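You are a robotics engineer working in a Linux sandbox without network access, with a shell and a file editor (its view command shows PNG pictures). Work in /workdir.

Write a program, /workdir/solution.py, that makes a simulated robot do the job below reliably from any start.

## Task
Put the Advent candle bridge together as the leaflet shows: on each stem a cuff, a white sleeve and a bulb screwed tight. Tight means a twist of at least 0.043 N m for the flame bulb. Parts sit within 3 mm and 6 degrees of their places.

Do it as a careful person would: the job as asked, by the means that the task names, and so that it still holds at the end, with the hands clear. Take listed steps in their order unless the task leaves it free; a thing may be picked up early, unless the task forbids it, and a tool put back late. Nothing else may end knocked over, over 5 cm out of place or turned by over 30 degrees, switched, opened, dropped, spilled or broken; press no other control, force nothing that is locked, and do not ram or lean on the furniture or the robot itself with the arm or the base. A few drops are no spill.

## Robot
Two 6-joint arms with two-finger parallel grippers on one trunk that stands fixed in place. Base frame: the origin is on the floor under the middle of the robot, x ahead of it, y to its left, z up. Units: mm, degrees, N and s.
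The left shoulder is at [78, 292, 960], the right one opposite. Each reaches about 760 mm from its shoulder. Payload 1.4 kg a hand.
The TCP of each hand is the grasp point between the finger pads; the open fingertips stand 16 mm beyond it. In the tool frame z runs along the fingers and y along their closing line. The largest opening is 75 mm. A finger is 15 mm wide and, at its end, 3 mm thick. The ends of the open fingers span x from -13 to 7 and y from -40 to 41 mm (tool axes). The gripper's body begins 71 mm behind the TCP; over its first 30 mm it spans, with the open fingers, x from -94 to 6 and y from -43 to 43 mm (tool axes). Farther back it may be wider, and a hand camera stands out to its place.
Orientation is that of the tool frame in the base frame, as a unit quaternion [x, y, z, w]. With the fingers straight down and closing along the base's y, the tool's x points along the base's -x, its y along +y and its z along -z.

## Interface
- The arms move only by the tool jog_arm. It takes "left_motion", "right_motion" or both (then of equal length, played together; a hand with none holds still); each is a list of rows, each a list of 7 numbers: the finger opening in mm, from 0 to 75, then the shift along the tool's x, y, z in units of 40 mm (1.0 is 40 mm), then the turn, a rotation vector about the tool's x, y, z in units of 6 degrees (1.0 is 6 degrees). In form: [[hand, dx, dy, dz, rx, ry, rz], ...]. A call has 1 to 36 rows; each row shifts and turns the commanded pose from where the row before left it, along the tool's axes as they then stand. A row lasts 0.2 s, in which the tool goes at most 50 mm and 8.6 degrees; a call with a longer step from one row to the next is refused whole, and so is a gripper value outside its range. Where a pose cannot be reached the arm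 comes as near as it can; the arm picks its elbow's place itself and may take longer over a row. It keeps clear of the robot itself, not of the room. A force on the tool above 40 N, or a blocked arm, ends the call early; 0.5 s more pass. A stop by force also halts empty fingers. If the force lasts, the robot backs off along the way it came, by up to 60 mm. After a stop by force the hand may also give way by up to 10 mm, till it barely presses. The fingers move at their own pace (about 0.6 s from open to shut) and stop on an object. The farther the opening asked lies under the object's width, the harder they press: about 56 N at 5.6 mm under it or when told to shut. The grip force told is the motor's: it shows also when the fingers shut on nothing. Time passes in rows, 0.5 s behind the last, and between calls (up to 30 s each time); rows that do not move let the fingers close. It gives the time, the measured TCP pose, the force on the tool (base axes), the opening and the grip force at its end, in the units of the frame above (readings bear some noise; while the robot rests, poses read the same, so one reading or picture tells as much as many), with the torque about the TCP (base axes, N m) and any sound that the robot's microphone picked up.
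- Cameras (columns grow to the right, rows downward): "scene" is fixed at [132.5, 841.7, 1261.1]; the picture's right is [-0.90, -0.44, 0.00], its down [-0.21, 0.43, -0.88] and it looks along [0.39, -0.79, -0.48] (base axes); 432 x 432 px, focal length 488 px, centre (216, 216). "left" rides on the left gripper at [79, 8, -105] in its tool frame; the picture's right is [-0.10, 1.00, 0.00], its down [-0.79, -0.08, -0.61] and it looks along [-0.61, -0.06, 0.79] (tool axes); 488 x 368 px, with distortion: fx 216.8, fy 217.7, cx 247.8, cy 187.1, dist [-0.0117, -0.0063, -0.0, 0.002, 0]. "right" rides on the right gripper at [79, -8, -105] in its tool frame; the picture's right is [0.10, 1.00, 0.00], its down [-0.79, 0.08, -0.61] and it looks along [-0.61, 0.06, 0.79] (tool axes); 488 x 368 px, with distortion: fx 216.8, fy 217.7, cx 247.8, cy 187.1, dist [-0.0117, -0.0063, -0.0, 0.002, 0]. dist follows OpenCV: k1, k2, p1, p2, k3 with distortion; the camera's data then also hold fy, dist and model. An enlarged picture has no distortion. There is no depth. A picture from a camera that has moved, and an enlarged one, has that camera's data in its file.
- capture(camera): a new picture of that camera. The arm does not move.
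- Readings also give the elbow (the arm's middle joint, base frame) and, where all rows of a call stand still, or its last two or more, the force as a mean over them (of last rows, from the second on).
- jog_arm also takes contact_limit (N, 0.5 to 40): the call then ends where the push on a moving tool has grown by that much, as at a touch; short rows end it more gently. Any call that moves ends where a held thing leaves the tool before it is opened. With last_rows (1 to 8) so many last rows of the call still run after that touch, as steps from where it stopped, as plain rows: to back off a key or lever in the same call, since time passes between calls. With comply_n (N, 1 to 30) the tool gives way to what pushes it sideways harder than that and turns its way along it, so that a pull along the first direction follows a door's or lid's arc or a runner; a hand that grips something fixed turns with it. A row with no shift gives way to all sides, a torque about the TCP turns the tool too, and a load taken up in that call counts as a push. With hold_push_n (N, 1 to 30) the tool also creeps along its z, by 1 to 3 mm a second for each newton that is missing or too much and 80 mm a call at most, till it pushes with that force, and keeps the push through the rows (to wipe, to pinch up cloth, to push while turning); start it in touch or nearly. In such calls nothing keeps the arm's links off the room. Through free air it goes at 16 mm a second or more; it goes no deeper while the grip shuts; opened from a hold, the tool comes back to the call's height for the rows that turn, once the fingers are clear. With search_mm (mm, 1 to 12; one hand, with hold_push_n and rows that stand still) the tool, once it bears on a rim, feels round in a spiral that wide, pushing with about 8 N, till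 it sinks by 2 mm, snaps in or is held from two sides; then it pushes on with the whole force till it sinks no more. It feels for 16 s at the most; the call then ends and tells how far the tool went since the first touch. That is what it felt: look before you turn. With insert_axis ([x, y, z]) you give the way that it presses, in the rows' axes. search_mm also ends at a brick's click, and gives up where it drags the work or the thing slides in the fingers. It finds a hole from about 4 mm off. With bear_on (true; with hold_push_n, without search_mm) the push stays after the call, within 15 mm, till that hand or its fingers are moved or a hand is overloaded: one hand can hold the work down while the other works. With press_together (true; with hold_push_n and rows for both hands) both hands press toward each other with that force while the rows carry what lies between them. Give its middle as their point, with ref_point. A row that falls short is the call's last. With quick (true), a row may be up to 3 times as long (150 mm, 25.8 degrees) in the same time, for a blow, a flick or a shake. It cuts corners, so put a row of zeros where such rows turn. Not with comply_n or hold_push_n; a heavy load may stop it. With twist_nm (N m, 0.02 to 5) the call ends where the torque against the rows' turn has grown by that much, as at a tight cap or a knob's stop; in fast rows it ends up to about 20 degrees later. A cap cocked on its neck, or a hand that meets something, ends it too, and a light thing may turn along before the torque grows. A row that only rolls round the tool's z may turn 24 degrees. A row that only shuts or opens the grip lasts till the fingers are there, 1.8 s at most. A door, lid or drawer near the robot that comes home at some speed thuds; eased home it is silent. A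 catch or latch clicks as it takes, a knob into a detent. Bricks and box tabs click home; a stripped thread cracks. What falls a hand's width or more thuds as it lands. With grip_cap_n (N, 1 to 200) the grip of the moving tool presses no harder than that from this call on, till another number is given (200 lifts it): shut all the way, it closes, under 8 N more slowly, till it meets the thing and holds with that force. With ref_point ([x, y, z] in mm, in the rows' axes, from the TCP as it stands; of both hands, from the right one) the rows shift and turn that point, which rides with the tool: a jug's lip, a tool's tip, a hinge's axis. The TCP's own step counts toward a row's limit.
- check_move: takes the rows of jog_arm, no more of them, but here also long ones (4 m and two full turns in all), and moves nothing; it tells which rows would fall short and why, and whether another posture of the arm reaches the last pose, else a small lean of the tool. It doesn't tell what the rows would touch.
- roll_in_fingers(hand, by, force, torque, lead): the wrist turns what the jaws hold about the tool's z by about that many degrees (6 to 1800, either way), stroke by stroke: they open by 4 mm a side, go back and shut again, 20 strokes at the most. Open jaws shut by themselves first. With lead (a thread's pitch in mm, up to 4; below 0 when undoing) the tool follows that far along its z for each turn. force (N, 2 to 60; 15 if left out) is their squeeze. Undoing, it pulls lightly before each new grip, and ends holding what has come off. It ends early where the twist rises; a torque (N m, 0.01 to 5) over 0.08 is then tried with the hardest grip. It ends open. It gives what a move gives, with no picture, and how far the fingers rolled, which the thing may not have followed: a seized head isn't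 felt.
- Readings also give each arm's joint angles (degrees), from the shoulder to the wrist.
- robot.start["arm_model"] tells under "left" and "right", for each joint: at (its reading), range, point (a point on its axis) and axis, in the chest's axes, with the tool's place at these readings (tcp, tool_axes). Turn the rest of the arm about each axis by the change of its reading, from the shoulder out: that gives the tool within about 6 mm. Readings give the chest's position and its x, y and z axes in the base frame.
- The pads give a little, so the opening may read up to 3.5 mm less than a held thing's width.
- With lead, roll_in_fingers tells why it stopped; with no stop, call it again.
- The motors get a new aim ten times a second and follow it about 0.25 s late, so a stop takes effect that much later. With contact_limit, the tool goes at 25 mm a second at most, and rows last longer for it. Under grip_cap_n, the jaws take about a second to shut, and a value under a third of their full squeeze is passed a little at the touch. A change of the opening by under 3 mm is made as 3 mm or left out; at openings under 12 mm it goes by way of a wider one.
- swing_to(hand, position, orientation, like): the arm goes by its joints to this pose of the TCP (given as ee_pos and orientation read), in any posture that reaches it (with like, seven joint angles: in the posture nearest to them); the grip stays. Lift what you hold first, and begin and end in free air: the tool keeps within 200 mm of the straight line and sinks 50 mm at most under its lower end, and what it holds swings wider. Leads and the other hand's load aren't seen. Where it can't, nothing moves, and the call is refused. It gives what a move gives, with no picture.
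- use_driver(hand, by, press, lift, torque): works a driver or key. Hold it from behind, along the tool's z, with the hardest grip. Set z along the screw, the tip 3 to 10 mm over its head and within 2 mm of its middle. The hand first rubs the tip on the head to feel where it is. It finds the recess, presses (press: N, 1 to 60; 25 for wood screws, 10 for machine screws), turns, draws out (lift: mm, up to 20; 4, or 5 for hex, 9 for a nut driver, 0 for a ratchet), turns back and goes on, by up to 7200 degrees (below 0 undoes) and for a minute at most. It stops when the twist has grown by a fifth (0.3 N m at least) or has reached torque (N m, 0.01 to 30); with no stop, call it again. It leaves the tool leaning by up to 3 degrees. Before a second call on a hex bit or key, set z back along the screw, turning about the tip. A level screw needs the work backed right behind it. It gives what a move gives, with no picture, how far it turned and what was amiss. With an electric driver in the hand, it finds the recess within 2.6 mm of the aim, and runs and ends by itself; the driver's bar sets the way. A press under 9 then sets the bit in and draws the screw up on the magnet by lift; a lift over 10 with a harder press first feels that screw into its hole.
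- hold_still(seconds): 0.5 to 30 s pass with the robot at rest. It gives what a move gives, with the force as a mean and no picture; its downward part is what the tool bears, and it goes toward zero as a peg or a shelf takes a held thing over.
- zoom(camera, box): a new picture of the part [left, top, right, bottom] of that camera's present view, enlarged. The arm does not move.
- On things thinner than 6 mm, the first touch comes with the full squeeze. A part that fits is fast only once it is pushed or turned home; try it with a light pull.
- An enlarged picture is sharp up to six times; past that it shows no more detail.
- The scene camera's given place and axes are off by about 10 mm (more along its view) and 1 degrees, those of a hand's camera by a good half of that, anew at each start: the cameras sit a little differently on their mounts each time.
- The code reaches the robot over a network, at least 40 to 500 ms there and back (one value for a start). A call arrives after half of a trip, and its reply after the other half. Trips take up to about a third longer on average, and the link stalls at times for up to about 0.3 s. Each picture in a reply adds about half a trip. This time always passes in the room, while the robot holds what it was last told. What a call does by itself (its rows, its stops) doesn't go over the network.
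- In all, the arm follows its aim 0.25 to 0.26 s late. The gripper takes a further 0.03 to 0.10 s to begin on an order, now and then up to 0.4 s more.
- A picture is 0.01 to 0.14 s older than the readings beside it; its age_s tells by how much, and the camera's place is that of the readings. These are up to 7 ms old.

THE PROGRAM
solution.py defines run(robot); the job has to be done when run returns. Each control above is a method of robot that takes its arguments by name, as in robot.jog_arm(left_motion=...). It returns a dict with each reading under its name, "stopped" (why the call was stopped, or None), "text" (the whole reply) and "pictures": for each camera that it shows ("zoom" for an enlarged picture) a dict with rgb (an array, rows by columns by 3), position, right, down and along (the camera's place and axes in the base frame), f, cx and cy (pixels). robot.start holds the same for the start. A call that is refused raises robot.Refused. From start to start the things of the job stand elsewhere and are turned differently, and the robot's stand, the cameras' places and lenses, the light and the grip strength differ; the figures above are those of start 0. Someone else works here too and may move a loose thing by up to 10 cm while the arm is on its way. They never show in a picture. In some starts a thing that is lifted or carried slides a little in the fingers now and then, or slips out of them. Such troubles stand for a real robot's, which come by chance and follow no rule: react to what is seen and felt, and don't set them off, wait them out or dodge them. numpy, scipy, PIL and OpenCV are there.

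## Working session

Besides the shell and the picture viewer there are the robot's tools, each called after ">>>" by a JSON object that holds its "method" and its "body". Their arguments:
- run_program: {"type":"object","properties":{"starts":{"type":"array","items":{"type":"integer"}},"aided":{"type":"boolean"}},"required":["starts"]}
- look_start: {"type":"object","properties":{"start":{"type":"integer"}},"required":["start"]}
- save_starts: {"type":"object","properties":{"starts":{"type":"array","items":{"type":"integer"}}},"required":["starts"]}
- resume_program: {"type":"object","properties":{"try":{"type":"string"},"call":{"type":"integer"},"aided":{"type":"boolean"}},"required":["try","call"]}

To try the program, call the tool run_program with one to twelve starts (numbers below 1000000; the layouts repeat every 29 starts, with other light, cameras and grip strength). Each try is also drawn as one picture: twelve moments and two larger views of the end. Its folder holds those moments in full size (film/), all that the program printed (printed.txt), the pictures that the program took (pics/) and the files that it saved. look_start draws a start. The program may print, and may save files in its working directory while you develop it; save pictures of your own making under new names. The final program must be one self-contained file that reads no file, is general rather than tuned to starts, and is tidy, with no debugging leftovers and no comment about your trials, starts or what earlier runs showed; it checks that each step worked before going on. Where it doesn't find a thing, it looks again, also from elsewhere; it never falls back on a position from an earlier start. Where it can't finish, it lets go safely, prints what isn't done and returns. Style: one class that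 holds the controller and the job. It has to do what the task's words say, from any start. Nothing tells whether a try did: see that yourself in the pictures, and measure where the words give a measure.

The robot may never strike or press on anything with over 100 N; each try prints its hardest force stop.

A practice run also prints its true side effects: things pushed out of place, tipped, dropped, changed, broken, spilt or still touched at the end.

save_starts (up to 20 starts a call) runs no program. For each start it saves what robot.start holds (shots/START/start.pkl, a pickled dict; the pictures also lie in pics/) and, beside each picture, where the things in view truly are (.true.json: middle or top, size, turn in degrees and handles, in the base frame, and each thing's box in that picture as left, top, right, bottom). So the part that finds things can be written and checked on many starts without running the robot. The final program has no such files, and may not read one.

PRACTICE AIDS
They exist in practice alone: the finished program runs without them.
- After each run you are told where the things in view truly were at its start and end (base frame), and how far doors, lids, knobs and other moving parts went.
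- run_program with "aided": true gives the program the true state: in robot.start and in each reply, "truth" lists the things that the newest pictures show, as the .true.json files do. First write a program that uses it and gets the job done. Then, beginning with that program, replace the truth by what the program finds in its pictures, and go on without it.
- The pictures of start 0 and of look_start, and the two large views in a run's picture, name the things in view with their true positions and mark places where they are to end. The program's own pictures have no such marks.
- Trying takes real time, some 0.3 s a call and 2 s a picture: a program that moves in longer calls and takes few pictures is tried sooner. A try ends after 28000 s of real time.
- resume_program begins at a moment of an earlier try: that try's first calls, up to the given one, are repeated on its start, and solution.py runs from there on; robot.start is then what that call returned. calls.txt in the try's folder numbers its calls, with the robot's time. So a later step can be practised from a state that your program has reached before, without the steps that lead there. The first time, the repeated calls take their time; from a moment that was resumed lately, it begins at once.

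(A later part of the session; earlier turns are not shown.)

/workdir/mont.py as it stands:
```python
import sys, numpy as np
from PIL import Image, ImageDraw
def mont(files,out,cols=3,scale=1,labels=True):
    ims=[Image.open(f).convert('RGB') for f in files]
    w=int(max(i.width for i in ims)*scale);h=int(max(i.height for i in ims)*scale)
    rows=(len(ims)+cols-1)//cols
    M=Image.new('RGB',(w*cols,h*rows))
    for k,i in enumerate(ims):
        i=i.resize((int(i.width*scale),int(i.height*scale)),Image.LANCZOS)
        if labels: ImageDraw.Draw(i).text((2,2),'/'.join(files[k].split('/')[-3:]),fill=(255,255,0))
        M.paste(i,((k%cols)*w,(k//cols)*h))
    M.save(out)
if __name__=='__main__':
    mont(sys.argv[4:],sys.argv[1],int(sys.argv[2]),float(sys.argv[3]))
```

View /workdir/tmp/a.png

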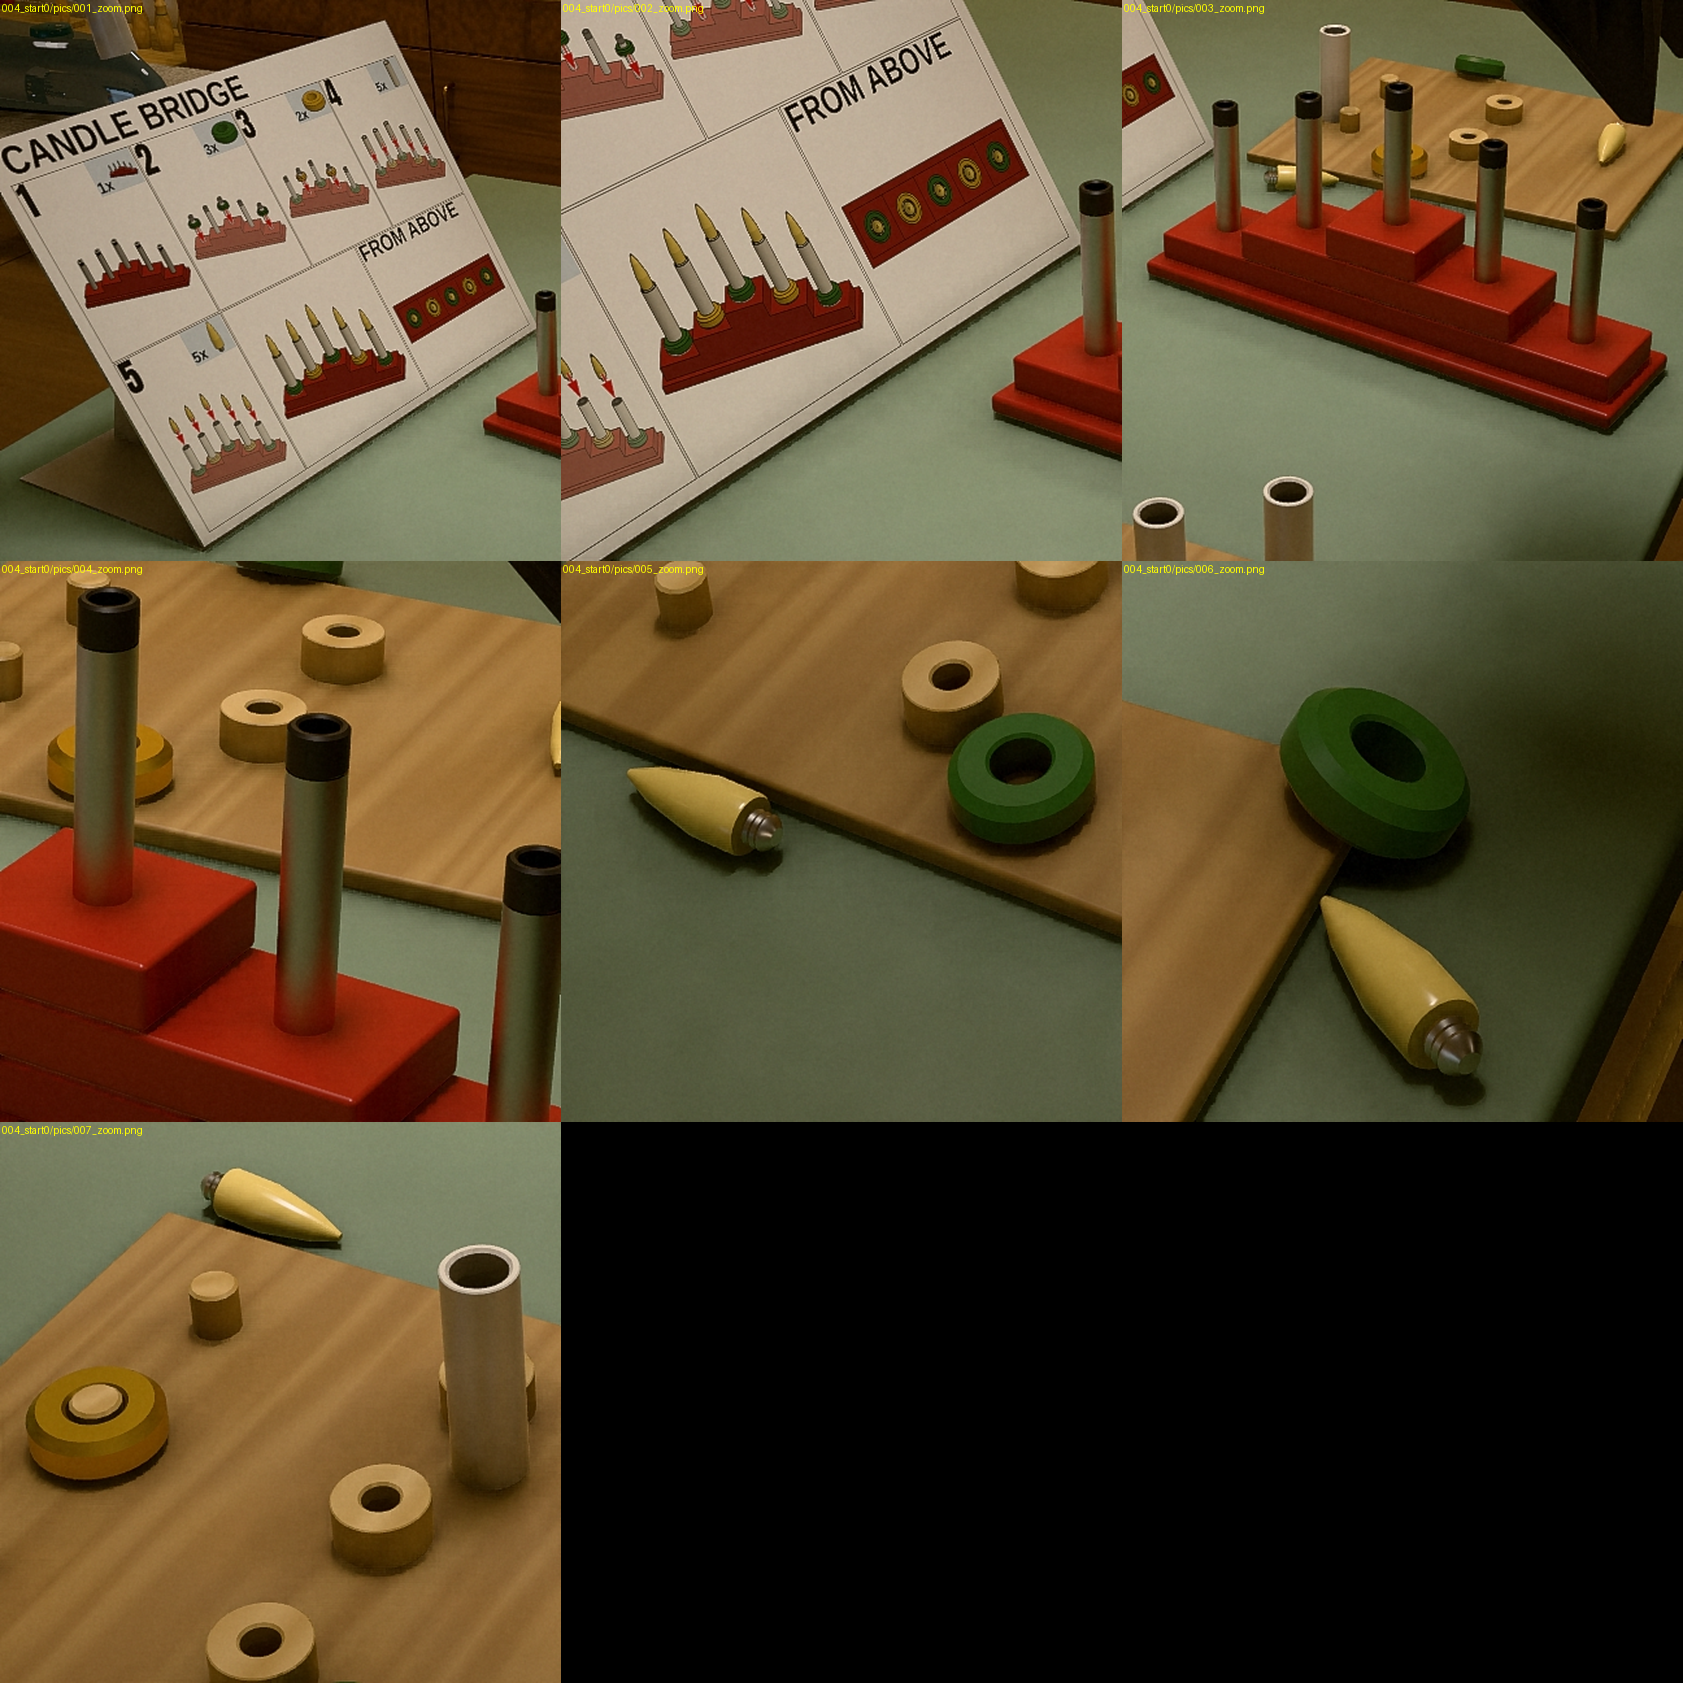

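View /workdir/tmp/b.png

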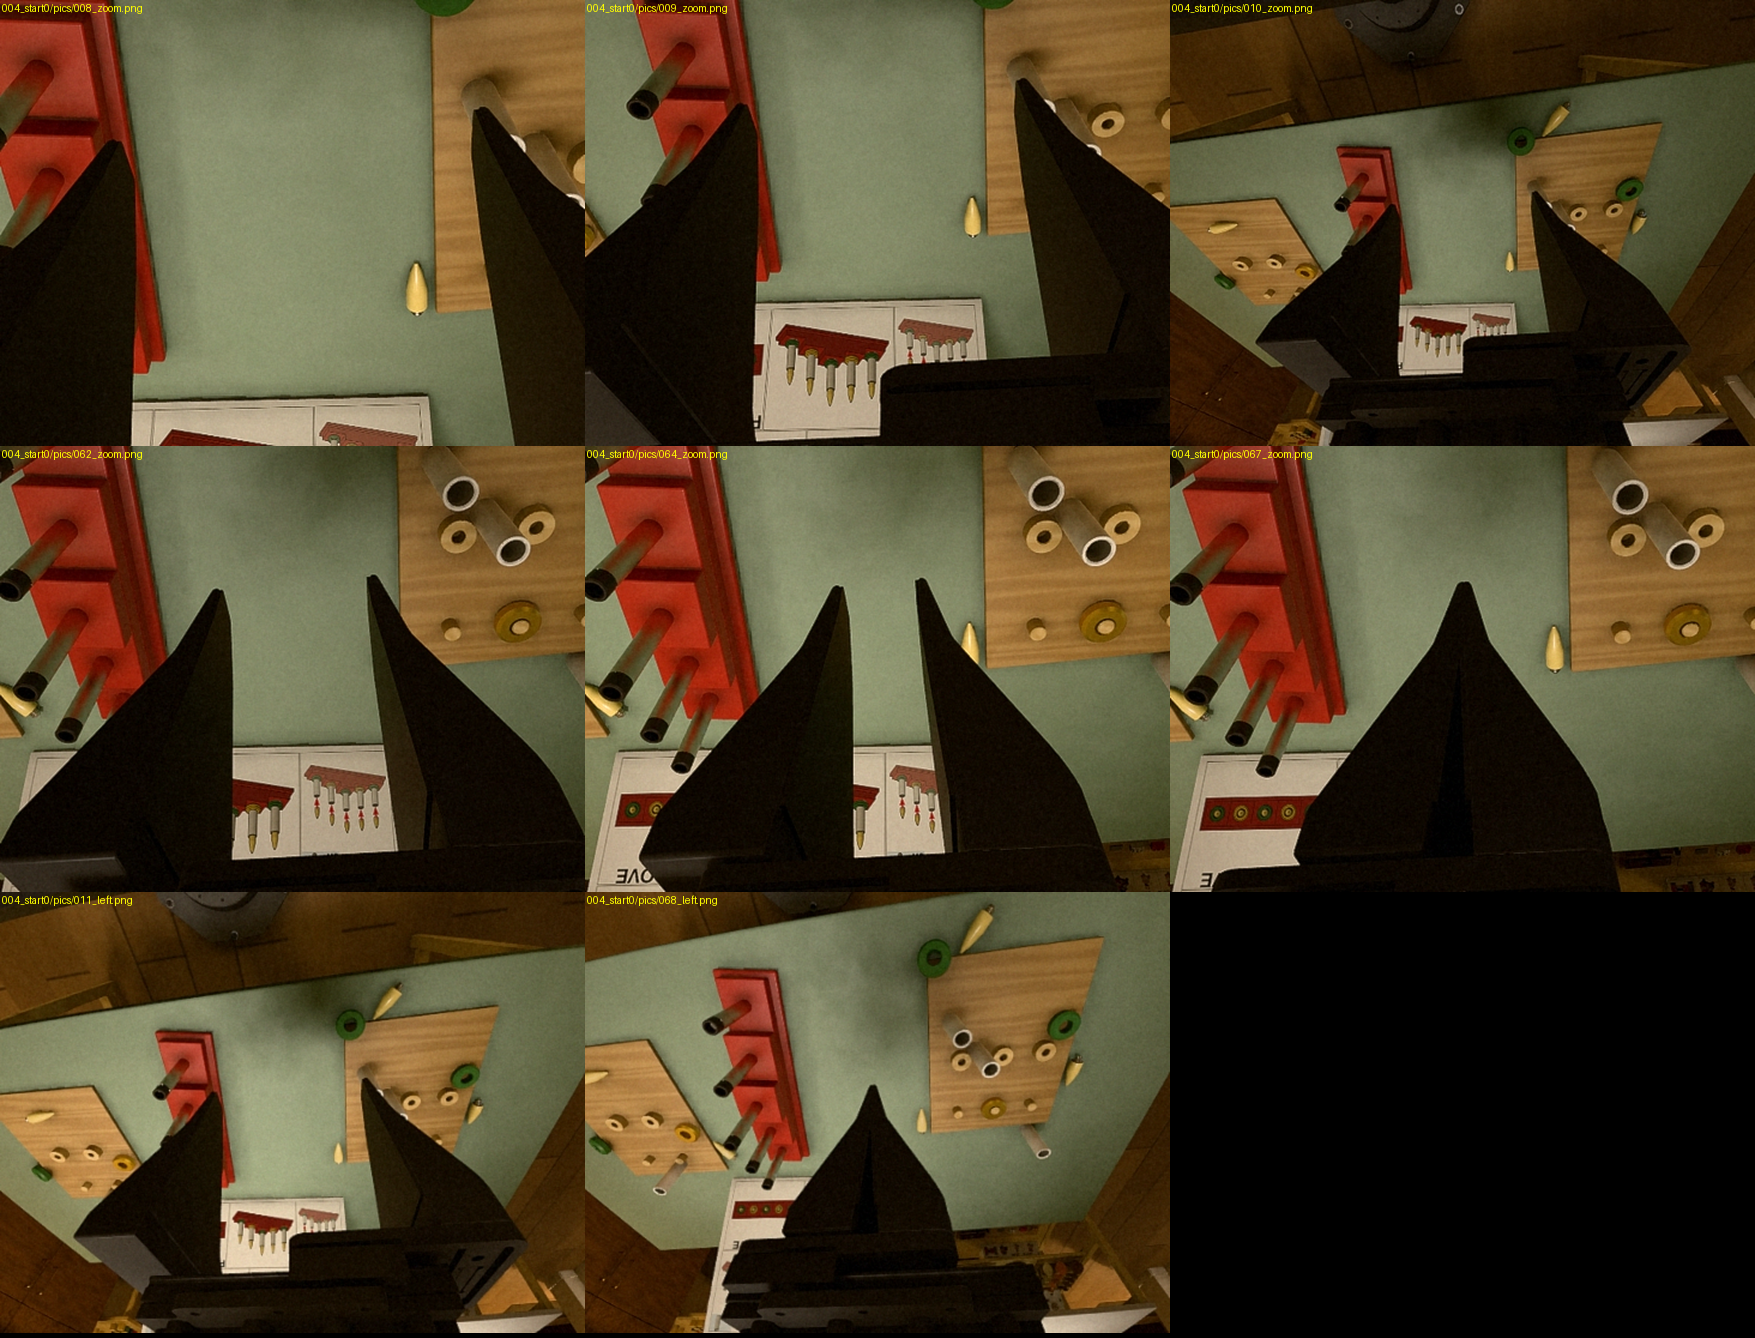

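```bash
cd /workdir; python3 - <<'E'
import pickle,numpy as np
from scipy.spatial.transform import Rotation as Rot
np.set_printoptions(precision=2,suppress=True,linewidth=160)
def zero(m,target):
    P=np.array(m['point'],float);A=np.array(m['axis'],float);tcp=np.array(m['tcp'],float);R=np.array(m['tool_axes'],float).T
    for j in range(7):
        if j==2: continue
        a=A[j]/np.linalg.norm(A[j]);Q=Rot.from_rotvec(a*np.radians(target[j]-m['at'][j])).as_matrix()
        for k in range(j+1,7):
            P[k]=P[j]+Q@(P[k]-P[j]);A[k]=Q@A[k]
        tcp=P[j]+Q@(tcp-P[j]);R=Q@R
    return P,A,tcp,R
for s in [0,7,18]:
    st=pickle.load(open(f'shots/{s}/start.pkl','rb'))
    for h in ['left','right']:
        P,A,tcp,R=zero(st['arm_model'][h],[0,0,0,90,90,90,0])
        print(s,h);print(np.c_[P,A].ravel());print(tcp,R.ravel())
for s in list(range(32)):
    st=pickle.load(open(f'shots/{s}/start.pkl','rb'))
    p=st['pictures']['left'];q=st['pictures']['right']
    def rel(h):
        p=st['pictures'][h]
        R=Rot.from_quat(st[h+'_orientation']).as_matrix()
        return R.T@(p['position']-st[h+'_ee_pos']),R.T@p['along'],R.T@p['right']
    print(s,st['chest position'],st['left_ee_pos'],st['right_ee_pos'],p['f'],p['fy'],p['cx'],p['cy'],p['dist'][:2],q['f'],*rel('left'),rel('right')[0])
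E
```

```text
0 left
[ 60.   300.   -40.9    0.     0.    -1.    80.01 299.96   0.     0.     1.     0.    80.01 299.96   0.     0.     0.     0.    80.01 299.97 264.     0.
   1.     0.   324.99 299.96 324.07   0.     1.     0.   364.46 299.98 250.02   1.    -0.     0.   324.98 300.01 214.77  -0.     0.     1.  ]
[280.97 299.96  83.74] [-1.  0.  0. -0.  1. -0. -0. -0. -1.]
0 right
[  60.   -300.    -40.9     0.      0.      1.     80.01 -299.98    0.      0.      1.      0.     80.01 -299.98    0.      0.      0.      0.     80.01
 -299.92  263.97    0.      1.      0.    324.99 -299.99  323.96    0.      1.     -0.    364.48 -300.07  249.95   -1.      0.      0.    325.01 -300.03
  214.66   -0.      0.     -1.  ]
[ 280.95 -299.96   83.73] [-1.  0. -0. -0.  1.  0.  0.  0. -1.]
7 left
[ 60.   300.   -40.9    0.     0.    -1.    79.95 299.97   0.    -0.     1.     0.    79.95 299.97   0.     0.     0.     0.    79.99 299.97 264.02  -0.
   1.    -0.   325.   299.93 324.04  -0.     1.    -0.   364.51 300.03 249.98   1.     0.     0.   324.96 300.   214.74   0.     0.     1.  ]
[280.97 300.01  83.73] [-1.  0. -0.  0.  1. -0. -0. -0. -1.]
7 right
[  60.   -300.    -40.9     0.      0.      1.     80.02 -299.99    0.      0.      1.      0.     80.02 -299.99    0.      0.      0.      0.     80.01
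 -300.01  263.96    0.      1.     -0.    324.99 -299.95  324.02    0.      1.     -0.    364.52 -300.03  249.95   -1.      0.      0.    325.02 -300.04
  214.71   -0.     -0.     -1.  ]
[ 281.   -300.06   83.71] [-1.  0. -0.  0.  1. -0.  0. -0. -1.]
18 left
[ 60.   300.   -40.9    0.     0.    -1.    80.   299.92   0.    -0.     1.     0.    80.   299.92   0.     0.     0.     0.    80.05 299.98 264.02  -0.
   1.     0.   325.04 299.99 323.98  -0.     1.    -0.   364.52 300.04 249.97   1.     0.    -0.   325.   299.99 214.67   0.     0.     1.  ]
[281.   299.97  83.63] [-1. -0. -0. -0.  1. -0.  0. -0. -1.]
18 right
[  60.   -300.    -40.9     0.      0.      1.     80.   -299.97    0.      0.      1.      0.     80.   -299.97    0.      0.      0.      0.     80.01
 -300.02  263.95    0.      1.      0.    324.98 -299.95  323.94    0.      1.      0.    364.48 -300.04  250.01   -1.      0.      0.    325.04 -299.99
  214.64   -0.      0.     -1.  ]
[ 281.02 -299.95   83.69] [-1.  0. -0.  0.  1.  0.  0.  0. -1.]
0 [0.0, -0.1, 960.0] [279.7, 185.1, 1011.2] [275.0, -446.1, 979.5] 216.8 217.7 247.8 187.1 [-0.01 -0.01] 216.8 [  78.59    7.37 -104.83] [-0.61 -0.06  0.79] [-0.1  1.   0. ] [  78.73   -8.48 -103.41]
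1 [-0.1, 0.1, 960.0] [336.8, 205.6, 980.3] [289.7, -422.2, 977.3] 216.8 217.7 247.8 187.1 [-0.01 -0.01] 216.8 [  80.12    7.42 -104.05] [-0.61 -0.06  0.79] [-0.1  1.   0. ] [  78.7    -8.09 -103.41]
2 [0.0, -0.0, 960.0] [218.5, 509.8, 1016.1] [267.7, -58.3, 980.9] 216.8 217.7 247.8 187.1 [-0.01 -0.01] 216.8 [  78.69    7.25 -104.68] [-0.61 -0.06  0.79] [-0.1  1.  -0. ] [  78.82   -8.69 -103.26]
3 [0.1, -0.1, 959.9] [331.4, 215.3, 982.0] [269.3, -50.7, 981.0] 216.8 217.7 247.8 187.1 [-0.01 -0.01] 216.8 [  78.68    7.21 -105.42] [-0.61 -0.06  0.79] [-0.1  1.   0. ] [  78.53   -8.55 -103.41]
4 [-0.1, -0.1, 960.0] [302.0, 253.7, 981.0] [294.6, -406.9, 1001.0] 216.8 217.7 247.8 187.1 [-0.01 -0.01] 216.8 [  78.99    6.77 -105.  ] [-0.61 -0.06  0.79] [-0.1  1.  -0. ] [  78.43   -8.78 -103.72]
5 [0.0, -0.1, 960.1] [312.2, 234.4, 980.4] [284.3, -434.3, 979.7] 216.8 217.7 247.8 187.1 [-0.01 -0.01] 216.8 [  78.57    6.85 -105.09] [-0.61 -0.06  0.79] [-0.1  1.  -0. ] [  78.45   -8.04 -103.83]
6 [-0.0, 0.0, 960.0] [287.3, 167.3, 980.2] [268.9, -41.2, 981.3] 216.8 217.7 247.8 187.1 [-0.01 -0.01] 216.8 [  78.87    7.09 -104.75] [-0.61 -0.06  0.79] [-0.1  1.   0. ] [  78.74   -8.35 -103.73]
7 [0.1, -0.0, 960.0] [301.3, 398.7, 978.8] [315.8, -236.1, 981.6] 216.8 217.7 247.8 187.1 [-0.01 -0.01] 216.8 [  78.88    7.18 -104.97] [-0.61 -0.06  0.79] [-0.1  1.  -0. ] [  78.5    -8.41 -103.76]
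8 [-0.1, 0.0, 959.9] [305.8, 380.8, 978.8] [294.1, -263.6, 981.5] 216.8 217.7 247.8 187.1 [-0.01 -0.01] 216.8 [  78.67    7.09 -105.17] [-0.61 -0.06  0.79] [-0.1  1.   0. ] [  78.69   -8.21 -103.38]
9 [0.2, -0.1, 959.9] [261.2, 461.5, 980.7] [295.1, -155.1, 1029.8] 216.8 217.7 247.8 187.1 [-0.01 -0.01] 216.8 [  78.52    7.36 -105.13] [-0.61 -0.06  0.79] [-0.1  1.   0. ] [  78.8    -8.16 -103.41]
10 [-0.1, -0.2, 959.9] [286.5, 170.8, 1023.1] [284.8, -432.7, 978.0] 216.8 217.7 247.8 187.1 [-0.01 -0.01] 216.8 [  75.62    7.04 -100.46] [-0.61 -0.06  0.79] [-0.1  1.   0. ] [  78.53   -8.57 -103.25]
11 [0.1, -0.1, 959.9] [295.1, 332.5, 1033.4] [304.4, -384.9, 977.9] 216.8 217.7 247.8 187.1 [-0.01 -0.01] 216.8 [  78.69    7.17 -105.16] [-0.61 -0.06  0.79] [-0.1  1.   0. ] [  78.63   -8.36 -103.36]
12 [0.1, -0.2, 960.1] [206.7, 515.3, 982.4] [272.3, -9.1, 982.3] 216.8 217.7 247.8 187.1 [-0.01 -0.01] 216.8 [  78.88    7.31 -104.99] [-0.61 -0.06  0.79] [-0.1  1.   0. ] [  78.56   -8.27 -103.59]
13 [-0.1, 0.0, 959.9] [242.5, 480.9, 1026.9] [311.4, -116.3, 980.5] 216.8 217.7 247.8 187.1 [-0.01 -0.01] 216.8 [  78.97    7.07 -104.62] [-0.61 -0.06  0.79] [-0.1  1.   0. ] [  78.66   -8.7  -103.52]
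14 [0.1, 0.1, 960.1] [212.6, 515.0, 981.5] [297.8, -399.5, 978.7] 216.8 217.7 247.8 187.1 [-0.01 -0.01] 216.8 [  78.78    6.91 -104.99] [-0.61 -0.06  0.79] [-0.1  1.  -0. ] [  78.52   -8.58 -103.57]
15 [-0.0, -0.0, 960.0] [284.2, 430.8, 979.5] [278.7, -183.8, 1024.7] 216.8 217.7 247.8 187.1 [-0.01 -0.01] 216.8 [  78.86    7.32 -105.35] [-0.61 -0.06  0.79] [-0.1  1.  -0. ] [  78.56   -8.68 -103.39]
16 [0.1, -0.1, 960.0] [225.0, 501.7, 1014.9] [264.4, -71.9, 981.4] 216.8 217.7 247.8 187.1 [-0.01 -0.01] 216.8 [  78.76    7.27 -105.09] [-0.61 -0.06  0.79] [-0.1  1.  -0. ] [ 76.23  -7.99 -99.86]
17 [-0.1, 0.2, 959.8] [257.5, 469.6, 979.9] [294.4, -153.0, 981.4] 216.8 217.7 247.8 187.1 [-0.01 -0.01] 216.8 [  78.67    7.09 -105.11] [-0.61 -0.06  0.79] [-0.1  1.  -0. ] [  78.61   -8.34 -103.74]
18 [0.0, -0.1, 960.0] [235.8, 492.4, 980.4] [283.4, -428.8, 978.1] 216.8 217.7 247.8 187.1 [-0.01 -0.01] 216.8 [  78.61    7.14 -104.89] [-0.61 -0.06  0.79] [-0.1  1.  -0. ] [  78.63   -8.1  -103.64]
19 [0.0, -0.1, 959.9] [310.2, 244.7, 1031.4] [265.0, -69.5, 981.3] 216.8 217.7 247.8 187.1 [-0.01 -0.01] 216.8 [  78.57    7.24 -105.04] [-0.61 -0.06  0.79] [-0.1  1.  -0. ] [  78.83   -8.13 -103.26]
20 [0.2, 0.0, 960.1] [321.7, 230.8, 981.1] [315.0, -110.2, 981.3] 216.8 217.7 247.8 187.1 [-0.01 -0.01] 216.8 [  78.78    7.14 -105.06] [-0.61 -0.06  0.79] [-0.1  1.  -0. ] [  78.44   -8.34 -103.9 ]
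21 [-0.0, -0.0, 960.1] [237.4, 489.4, 979.6] [284.1, -433.7, 979.8] 216.8 217.7 247.8 187.1 [-0.01 -0.01] 216.8 [  78.71    7.18 -105.25] [-0.61 -0.06  0.79] [-0.1  1.   0. ] [  78.36   -8.74 -103.65]
22 [-0.1, 0.0, 960.0] [281.5, 177.4, 1024.7] [266.8, -54.1, 981.8] 216.8 217.7 247.8 187.1 [-0.01 -0.01] 216.8 [  78.67    7.13 -105.01] [-0.61 -0.06  0.79] [-0.1  1.  -0. ] [ 75.42  -7.96 -99.45]
23 [-0.1, 0.1, 960.1] [289.7, 164.7, 981.4] [299.8, -142.3, 980.3] 216.8 217.7 247.8 187.1 [-0.01 -0.01] 216.8 [  78.44    7.03 -105.22] [-0.61 -0.06  0.79] [-0.1  1.   0. ] [  77.98   -8.22 -102.71]
24 [0.1, 0.0, 960.0] [309.8, 246.7, 980.5] [272.5, -9.6, 981.4] 216.8 217.7 247.8 187.1 [-0.01 -0.01] 216.8 [  78.68    7.33 -105.17] [-0.61 -0.06  0.79] [-0.1  1.   0. ] [  78.54   -8.26 -103.11]
25 [-0.0, 0.0, 960.0] [339.0, 201.2, 981.3] [266.3, -55.2, 981.8] 216.8 217.7 247.8 187.1 [-0.01 -0.01] 216.8 [  78.83    7.13 -104.99] [-0.61 -0.06  0.79] [-0.1  1.   0. ] [  78.75   -8.26 -103.36]
26 [0.0, 0.1, 960.0] [268.3, 451.3, 979.7] [301.4, -134.2, 981.7] 216.8 217.7 247.8 187.1 [-0.01 -0.01] 216.8 [  78.72    7.11 -104.76] [-0.61 -0.06  0.79] [-0.1  1.  -0. ] [  78.63   -8.35 -103.22]
27 [0.1, -0.1, 960.0] [327.5, 219.3, 981.0] [264.3, -73.7, 981.1] 216.8 217.7 247.8 187.1 [-0.01 -0.01] 216.8 [  78.59    7.35 -105.24] [-0.61 -0.06  0.79] [-0.1  1.   0. ] [  78.8    -8.44 -103.59]
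28 [-0.1, -0.0, 960.1] [330.7, 214.1, 981.2] [283.0, -427.9, 979.6] 216.8 217.7 247.8 187.1 [-0.01 -0.01] 216.8 [  78.7     7.08 -105.21] [-0.61 -0.06  0.79] [-0.1  1.  -0. ] [  78.73   -8.29 -103.5 ]
29 [0.0, 0.0, 959.9] [328.7, 218.2, 981.7] [275.8, -446.3, 979.2] 216.8 217.7 247.8 187.1 [-0.01 -0.01] 216.8 [  78.81    6.99 -105.13] [-0.61 -0.06  0.79] [-0.1  1.  -0. ] [  78.72   -8.58 -103.82]
30 [0.2, -0.1, 960.0] [230.4, 503.1, 979.0] [289.9, -422.4, 977.5] 216.8 217.7 247.8 187.1 [-0.01 -0.01] 216.8 [  79.22    7.48 -104.99] [-0.61 -0.06  0.79] [-0.1   0.99 -0.  ] [  78.6    -8.39 -103.31]
31 [-0.1, -0.0, 959.9] [303.4, 254.3, 980.8] [268.1, -56.4, 980.9] 216.8 217.7 247.8 187.1 [-0.01 -0.01] 216.8 [  78.65    6.97 -105.14] [-0.61 -0.06  0.79] [-0.1  1.  -0. ] [  78.81   -8.49 -103.56]
```

```bash
cd /workdir; python3 mont.py tmp/b.png 4 1 shots/{12,13,14,15,18,21,22,23,24,26,27,28}/pics/000_scene.png
```

```text
(no output)
```

View /workdir/tmp/b.png

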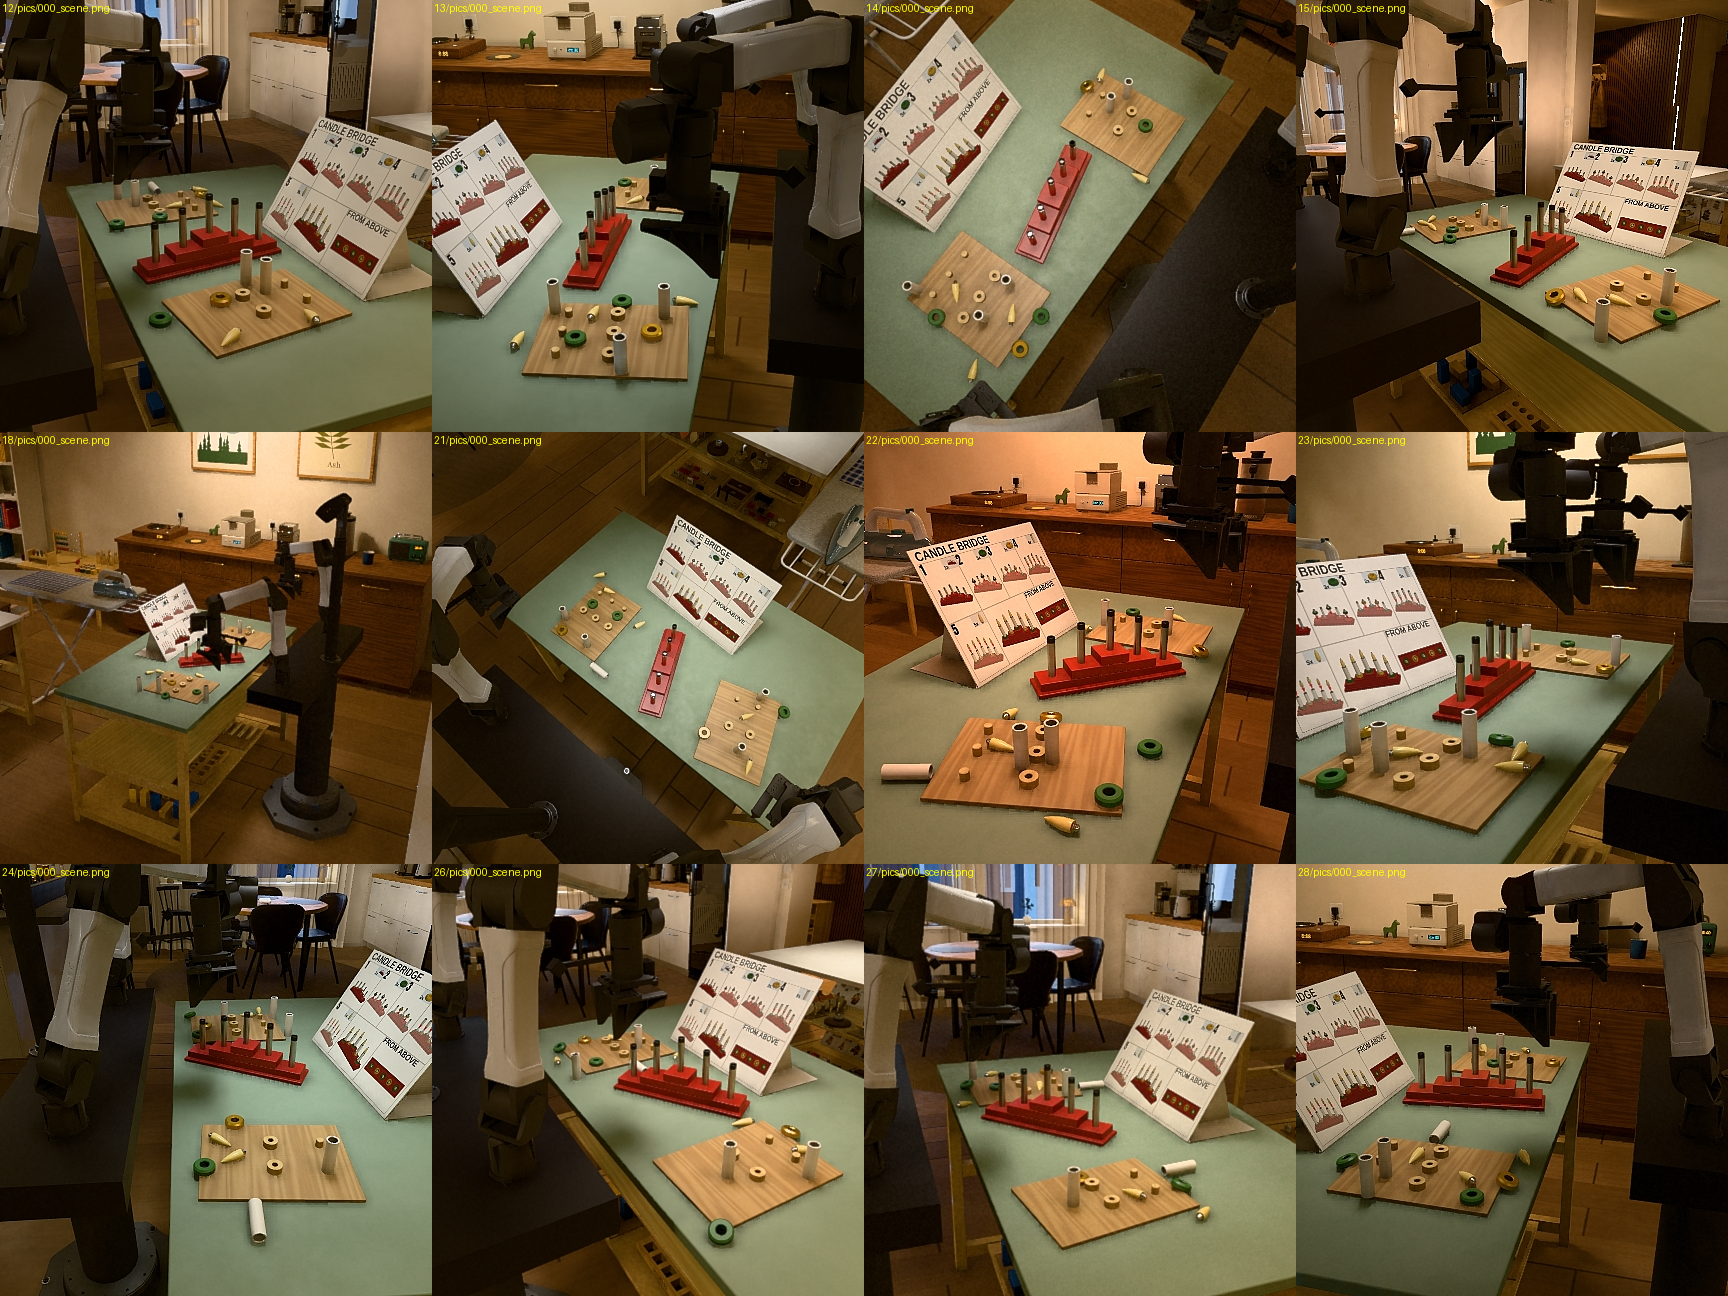

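```bash
cd /workdir; mkdir -p dev; cat > dev/kin.py <<'E'
import numpy as np
from scipy.spatial.transform import Rotation as Rot
SIDE={'left':1.0,'right':-1.0}
R0=np.diag([-1.,1.,-1.])
LO=np.radians([-148,-88,2,-88,-88,-118.]);HI=np.radians([148,118,175,88,88,118.])
def rx(a):
    c,s=np.cos(a),np.sin(a);return np.array([[1,0,0],[0,c,-s],[0,s,c]])
def ry(a):
    c,s=np.cos(a),np.sin(a);return np.array([[c,0,s],[0,1,0],[-s,0,c]])
def rz(a):
    c,s=np.cos(a),np.sin(a);return np.array([[c,-s,0],[s,c,0],[0,0,1]])
def rv(v): return Rot.from_rotvec(v).as_matrix()
def lg(R): return Rot.from_matrix(R).as_rotvec()
def q_from_reading(h,j):
    s=SIDE[h];return np.radians([-s*j[0],j[1],j[3],j[4],s*(j[5]-90),s*j[6]])
def fk(h,q,chain=False):
    o=np.array([60,300*SIDE[h],960.]);R=rz(q[0]);P=[o];A=[np.array([0,0,1.])]
    p=o+R@[20,0,0];P.append(p);A.append(R[:,1]);R=R@ry(q[1])
    p=p+R@[0,0,264];P.append(p);A.append(R[:,1]);R=R@ry(q[2]-np.pi/2)
    p=p+R@[245,0,60];P.append(p);A.append(R[:,1]);R=R@ry(q[3]-np.pi/2)
    p=p+R@[0,0,-74];P.append(p);A.append(R[:,0]);R=R@rx(q[4]);P.append(p);A.append(R[:,2]);R=R@rz(q[5])@R0
    p=p+R@[44,0,166.3]
    return (p,R,np.array(P),np.array(A)) if chain else (p,R)
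def ik(h,p,R):
    d=p+R@[-44,0,-166.3]-[60,300*SIDE[h],960.]
    yaw=np.arctan2(d[1],d[0]);M=rz(-yaw)@R@R0
    b=-np.arcsin(np.clip(M[1,2],-1,1));a=np.arctan2(M[0,2],M[2,2]);c=np.arctan2(M[1,0],M[1,1])
    r=np.hypot(d[0],d[1])+74*np.sin(a)-20;z=d[2]+74*np.cos(a)
    L1,L2=264,np.hypot(245,60);ce=(r*r+z*z-L1*L1-L2*L2)/(2*L1*L2)
    if abs(ce)>1: return None
    e=np.arccos(ce);q2=np.arctan2(r,z)-np.arctan2(L2*np.sin(e),L1+L2*ce);q4=e+np.arctan2(60,245)
    return np.array([yaw,q2,q4,a-q2-q4+np.pi,b,c])
def ok(q,m=2):
    return q is not None and np.all(q>LO+np.radians(m)) and np.all(q<HI-np.radians(m)) and q[2]>np.radians(28)
def ori(az,tilt):
    return rz(np.radians(az))@ry(-np.radians(tilt))@R0
class Arm:
    def __init__(s,robot,h,log=None):
        s.r=robot;s.h=h;s.last=robot.start;s.sync();s.open=75 if s.last[h+'_opening']>70 else s.last[h+'_opening']
    def meas(s):
        return np.array(s.last[s.h+'_ee_pos']),Rot.from_quat(s.last[s.h+'_orientation']).as_matrix()
    def sync(s): s.p,s.R=s.meas()
    def play(s,poses,**kw):
        rows=[]
        for p,R in poses:
            rows.append([s.open,*(s.R.T@(p-s.p)/40),*(np.degrees(lg(s.R.T@R))/6)]);s.p,s.R=p,R
        rows=[[float(x) for x in r] for r in rows]
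        for i in range(0,len(rows),36):
            s.last=s.r.jog_arm(**{s.h+'_motion':rows[i:i+36]},**kw)
            if s.last['stopped']:
                print('STOP',s.last['stopped']);s.sync();break
        return s.last
    def line(s,p,R=None,step=30,still=0,**kw):
        R=s.R if R is None else R;p=np.array(p,float);w=lg(s.R.T@R)
        n=int(max(1,np.ceil(np.linalg.norm(p-s.p)/step),np.ceil(np.degrees(np.linalg.norm(w))/7)))
        return s.play([(s.p+(p-s.p)*k/n,s.R@rv(w*k/n)) for k in range(1,n+1)]+[(p,R)]*still,**kw)
    def joint(s,p,R,step=35,still=0,**kw):
        q0=ik(s.h,s.p,s.R);q1=ik(s.h,np.array(p,float),R);assert ok(q1,0),(p,q1)
        n=1
        while True:
            P=[fk(s.h,q0+(q1-q0)*k/n) for k in range(n+1)]
            if all(np.linalg.norm(a[0]-b[0])<step and np.degrees(np.linalg.norm(lg(a[1].T@b[1])))<8 for a,b in zip(P,P[1:])):break
            n+=1
        return s.play(P[1:]+P[-1:]*still,**kw)
    def grip(s,o,**kw):
        s.open=o;return s.play([(s.p,s.R)],**kw)
E
cat > dev/ex2.py <<'E'
import pickle
def run(robot):
    L=Arm(robot,'left');Rr=Arm(robot,'right');data=[]
    rng=np.random.default_rng(1)
    def snap(a,tag):
        r=robot.capture(camera=a.h)
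        data.append(dict(h=a.h,tag=tag,read={k:v for k,v in a.last.items() if k not in('pictures','text','truth')},pic=r['pictures'][a.h],truth=r.get('truth'),cmd=(a.p,a.R)))
    for a in (L,Rr):
        a.grip(0)
        snap(a,'closed')
        n=0
        home=(a.p.copy(),a.R.copy())
        while n<30:
            s=SIDE[a.h]
            p=np.array([rng.uniform(250,520),s*rng.uniform(-30,450),rng.uniform(930,1030)])
            if s*p[1]<200: p[2]=max(p[2],975)
            R=rz(np.radians(rng.uniform(-120,90)*s))@ry(-np.radians(rng.uniform(-25,35)))@rx(np.radians(rng.uniform(-20,20)))@R0
            if not ok(ik(a.h,p,R),5): continue
            c=p+R@[79,0,-105];al=R@[-0.61,0,0.79]
            g=c+al*(750-c[2])/al[2]
            if not(330<g[0]<700 and abs(g[1])<400) or al[2]>-0.4: continue
            q0=ik(a.h,a.p,a.R);q1=ik(a.h,p,R)
            if min(fk(a.h,q0+(q1-q0)*t)[0][2] for t in np.linspace(0,1,20))<928: continue
            a.joint(p,R,still=2);snap(a,'rand');n+=1
        a.joint(*home)
    pickle.dump(data,open('data.pkl','wb'))
E
cat dev/kin.py dev/ex2.py > solution.py; python3 - <<'E'
import sys;sys.path.insert(0,'/workdir/dev')
from kin import *
import pickle
st=pickle.load(open('/workdir/shots/3/start.pkl','rb'))
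for h in SIDE:
    q=q_from_reading(h,st[h+'_joint angles']);p,R=fk(h,q);print(p,st[h+'_ee_pos'],np.degrees(ik(h,p,R)-q), Rot.from_matrix(R).as_quat(),st[h+'_orientation'])
E
```

```text
[331.24532907 214.99542064 981.98090405] [331.4, 215.3, 982.0] [ 3.18055468e-15  3.18055468e-15 -3.81666562e-14  3.81666562e-14
  5.46657836e-16  0.00000000e+00] [ 8.84838525e-04  9.99987424e-01 -4.26865487e-03  2.47943205e-03] [0.001, 1.0, -0.003, 0.003]
[269.45841602 -50.58275819 981.06454402] [269.3, -50.7, 981.0] [ 0.00000000e+00  6.36110936e-15 -5.08888749e-14  3.81666562e-14
  8.94531004e-16  0.00000000e+00] [-0.00261797  0.99998705 -0.00310412  0.00306642] [-0.003, 1.0, -0.004, 0.003]
```

>>> {"method": "run_program", "body": {"starts": [0,29], "aided": true}}

```text
start 0: the program ran to its end; ended at 201 s after 126 calls; force stops 0; side effects: none; picture: runs/005_start0/film.png
truly, at the start (base frame, mm): stepped candle base middle [470.0, 3.0, 817.0], turned 171.0 degrees; candle cuff middle [430.0, 439.0, 755.0], turned 78.0 degrees; candle sleeve middle [623.0, 431.0, 775.0], turned 33.0 degrees; candle cuff middle [560.0, 360.0, 755.0], turned 99.0 degrees; candle sleeve middle [407.0, 284.0, 783.0], turned -78.0 degrees; candle cuff middle [329.0, 262.0, 754.0], turned 114.0 degrees; candle sleeve middle [452.0, 322.0, 783.0], turned -46.0 degrees; candle cuff middle [543.0, -184.0, 755.0], turned -106.0 degrees; candle sleeve middle [329.0, -376.0, 775.0], turned -4.0 degrees; candle cuff middle [553.0, -379.0, 753.0], turned 7.0 degrees; candle sleeve middle [622.0, -249.0, 783.0], turned 76.0 degrees; flame bulb middle [509.0, 478.0, 748.0], turned 80.0 degrees; flame bulb middle [579.0, 240.0, 747.0], turned 93.0 degrees; flame bulb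 middle [306.0, 312.0, 748.0], turned -129.0 degrees; flame bulb middle [601.0, -145.0, 747.0], turned 126.0 degrees; flame bulb middle [415.0, -272.0, 755.0], turned 8.0 degrees
truly, at the end (base frame, mm): stepped candle base middle [470.0, 3.0, 817.0], turned 171.0 degrees; candle cuff middle [430.0, 439.0, 755.0], turned 78.0 degrees; candle sleeve middle [623.0, 431.0, 775.0], turned 33.0 degrees; candle cuff middle [560.0, 360.0, 755.0], turned 99.0 degrees; candle sleeve middle [407.0, 284.0, 783.0], turned -78.0 degrees; candle cuff middle [329.0, 262.0, 754.0], turned 114.0 degrees; candle sleeve middle [452.0, 322.0, 783.0], turned -46.0 degrees; candle cuff middle [543.0, -184.0, 755.0], turned -106.0 degrees; candle sleeve middle [329.0, -376.0, 775.0], turned -4.0 degrees; candle cuff middle [553.0, -379.0, 753.0], turned 7.0 degrees; candle sleeve middle [622.0, -249.0, 783.0], turned 76.0 degrees; flame bulb middle [509.0, 478.0, 748.0], turned 80.0 degrees; flame bulb middle [579.0, 240.0, 747.0], turned 93.0 degrees; flame bulb middle [306.0, 312.0, 748.0], turned -129.0 degrees; flame bulb middle [601.0, -145.0, 747.0], turned 126.0 degrees; flame bulb middle [415.0, -272.0, 755.0], turned 8.0 degrees

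start 29: the program ran to its end; ended at 209 s after 126 calls; force stops 0; side effects: none; picture: runs/005_start29/film.png
truly, at the start (base frame, mm): stepped candle base middle [470.0, 3.0, 817.0], turned 171.0 degrees; candle cuff middle [430.0, 439.0, 755.0], turned 78.0 degrees; candle sleeve middle [623.0, 431.0, 775.0], turned 33.0 degrees; candle cuff middle [560.0, 360.0, 755.0], turned 99.0 degrees; candle sleeve middle [407.0, 284.0, 783.0], turned -78.0 degrees; candle cuff middle [329.0, 262.0, 754.0], turned 114.0 degrees; candle sleeve middle [452.0, 322.0, 783.0], turned -46.0 degrees; candle cuff middle [543.0, -184.0, 755.0], turned -106.0 degrees; candle sleeve middle [329.0, -376.0, 775.0], turned -4.0 degrees; candle cuff middle [553.0, -379.0, 753.0], turned 7.0 degrees; candle sleeve middle [622.0, -249.0, 783.0], turned 76.0 degrees; flame bulb middle [509.0, 478.0, 748.0], turned 80.0 degrees; flame bulb middle [579.0, 240.0, 747.0], turned 93.0 degrees; flame bulb middle [306.0, 312.0, 748.0], turned -129.0 degrees; flame bulb middle [601.0, -145.0, 747.0], turned 126.0 degrees; flame bulb middle [415.0, -272.0, 755.0], turned 8.0 degrees
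truly, at the end (base frame, mm): stepped candle base middle [470.0, 3.0, 817.0], turned 171.0 degrees; candle cuff middle [430.0, 439.0, 755.0], turned 78.0 degrees; candle sleeve middle [623.0, 431.0, 775.0], turned 33.0 degrees; candle cuff middle [560.0, 360.0, 755.0], turned 99.0 degrees; candle sleeve middle [407.0, 284.0, 783.0], turned -78.0 degrees; candle cuff middle [329.0, 262.0, 754.0], turned 114.0 degrees; candle sleeve middle [452.0, 322.0, 783.0], turned -46.0 degrees; candle cuff middle [543.0, -184.0, 755.0], turned -106.0 degrees; candle sleeve middle [329.0, -376.0, 775.0], turned -4.0 degrees; candle cuff middle [553.0, -379.0, 753.0], turned 7.0 degrees; candle sleeve middle [622.0, -249.0, 783.0], turned 76.0 degrees; flame bulb middle [509.0, 478.0, 748.0], turned 80.0 degrees; flame bulb middle [579.0, 240.0, 747.0], turned 93.0 degrees; flame bulb middle [306.0, 312.0, 748.0], turned -129.0 degrees; flame bulb middle [601.0, -145.0, 747.0], turned 126.0 degrees; flame bulb middle [415.0, -272.0, 755.0], turned 8.0 degrees
```

```bash
cd /workdir; cat runs/005_start0/printed.txt; ls runs/005_start0; python3 mont.py tmp/a.png 4 0.8 $(ls runs/005_start0/pics/*_left.png | sed -n '2,13p')
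```

```text
calls.txt
data.pkl
film
film.png
pics
printed.txt
solution.py
```

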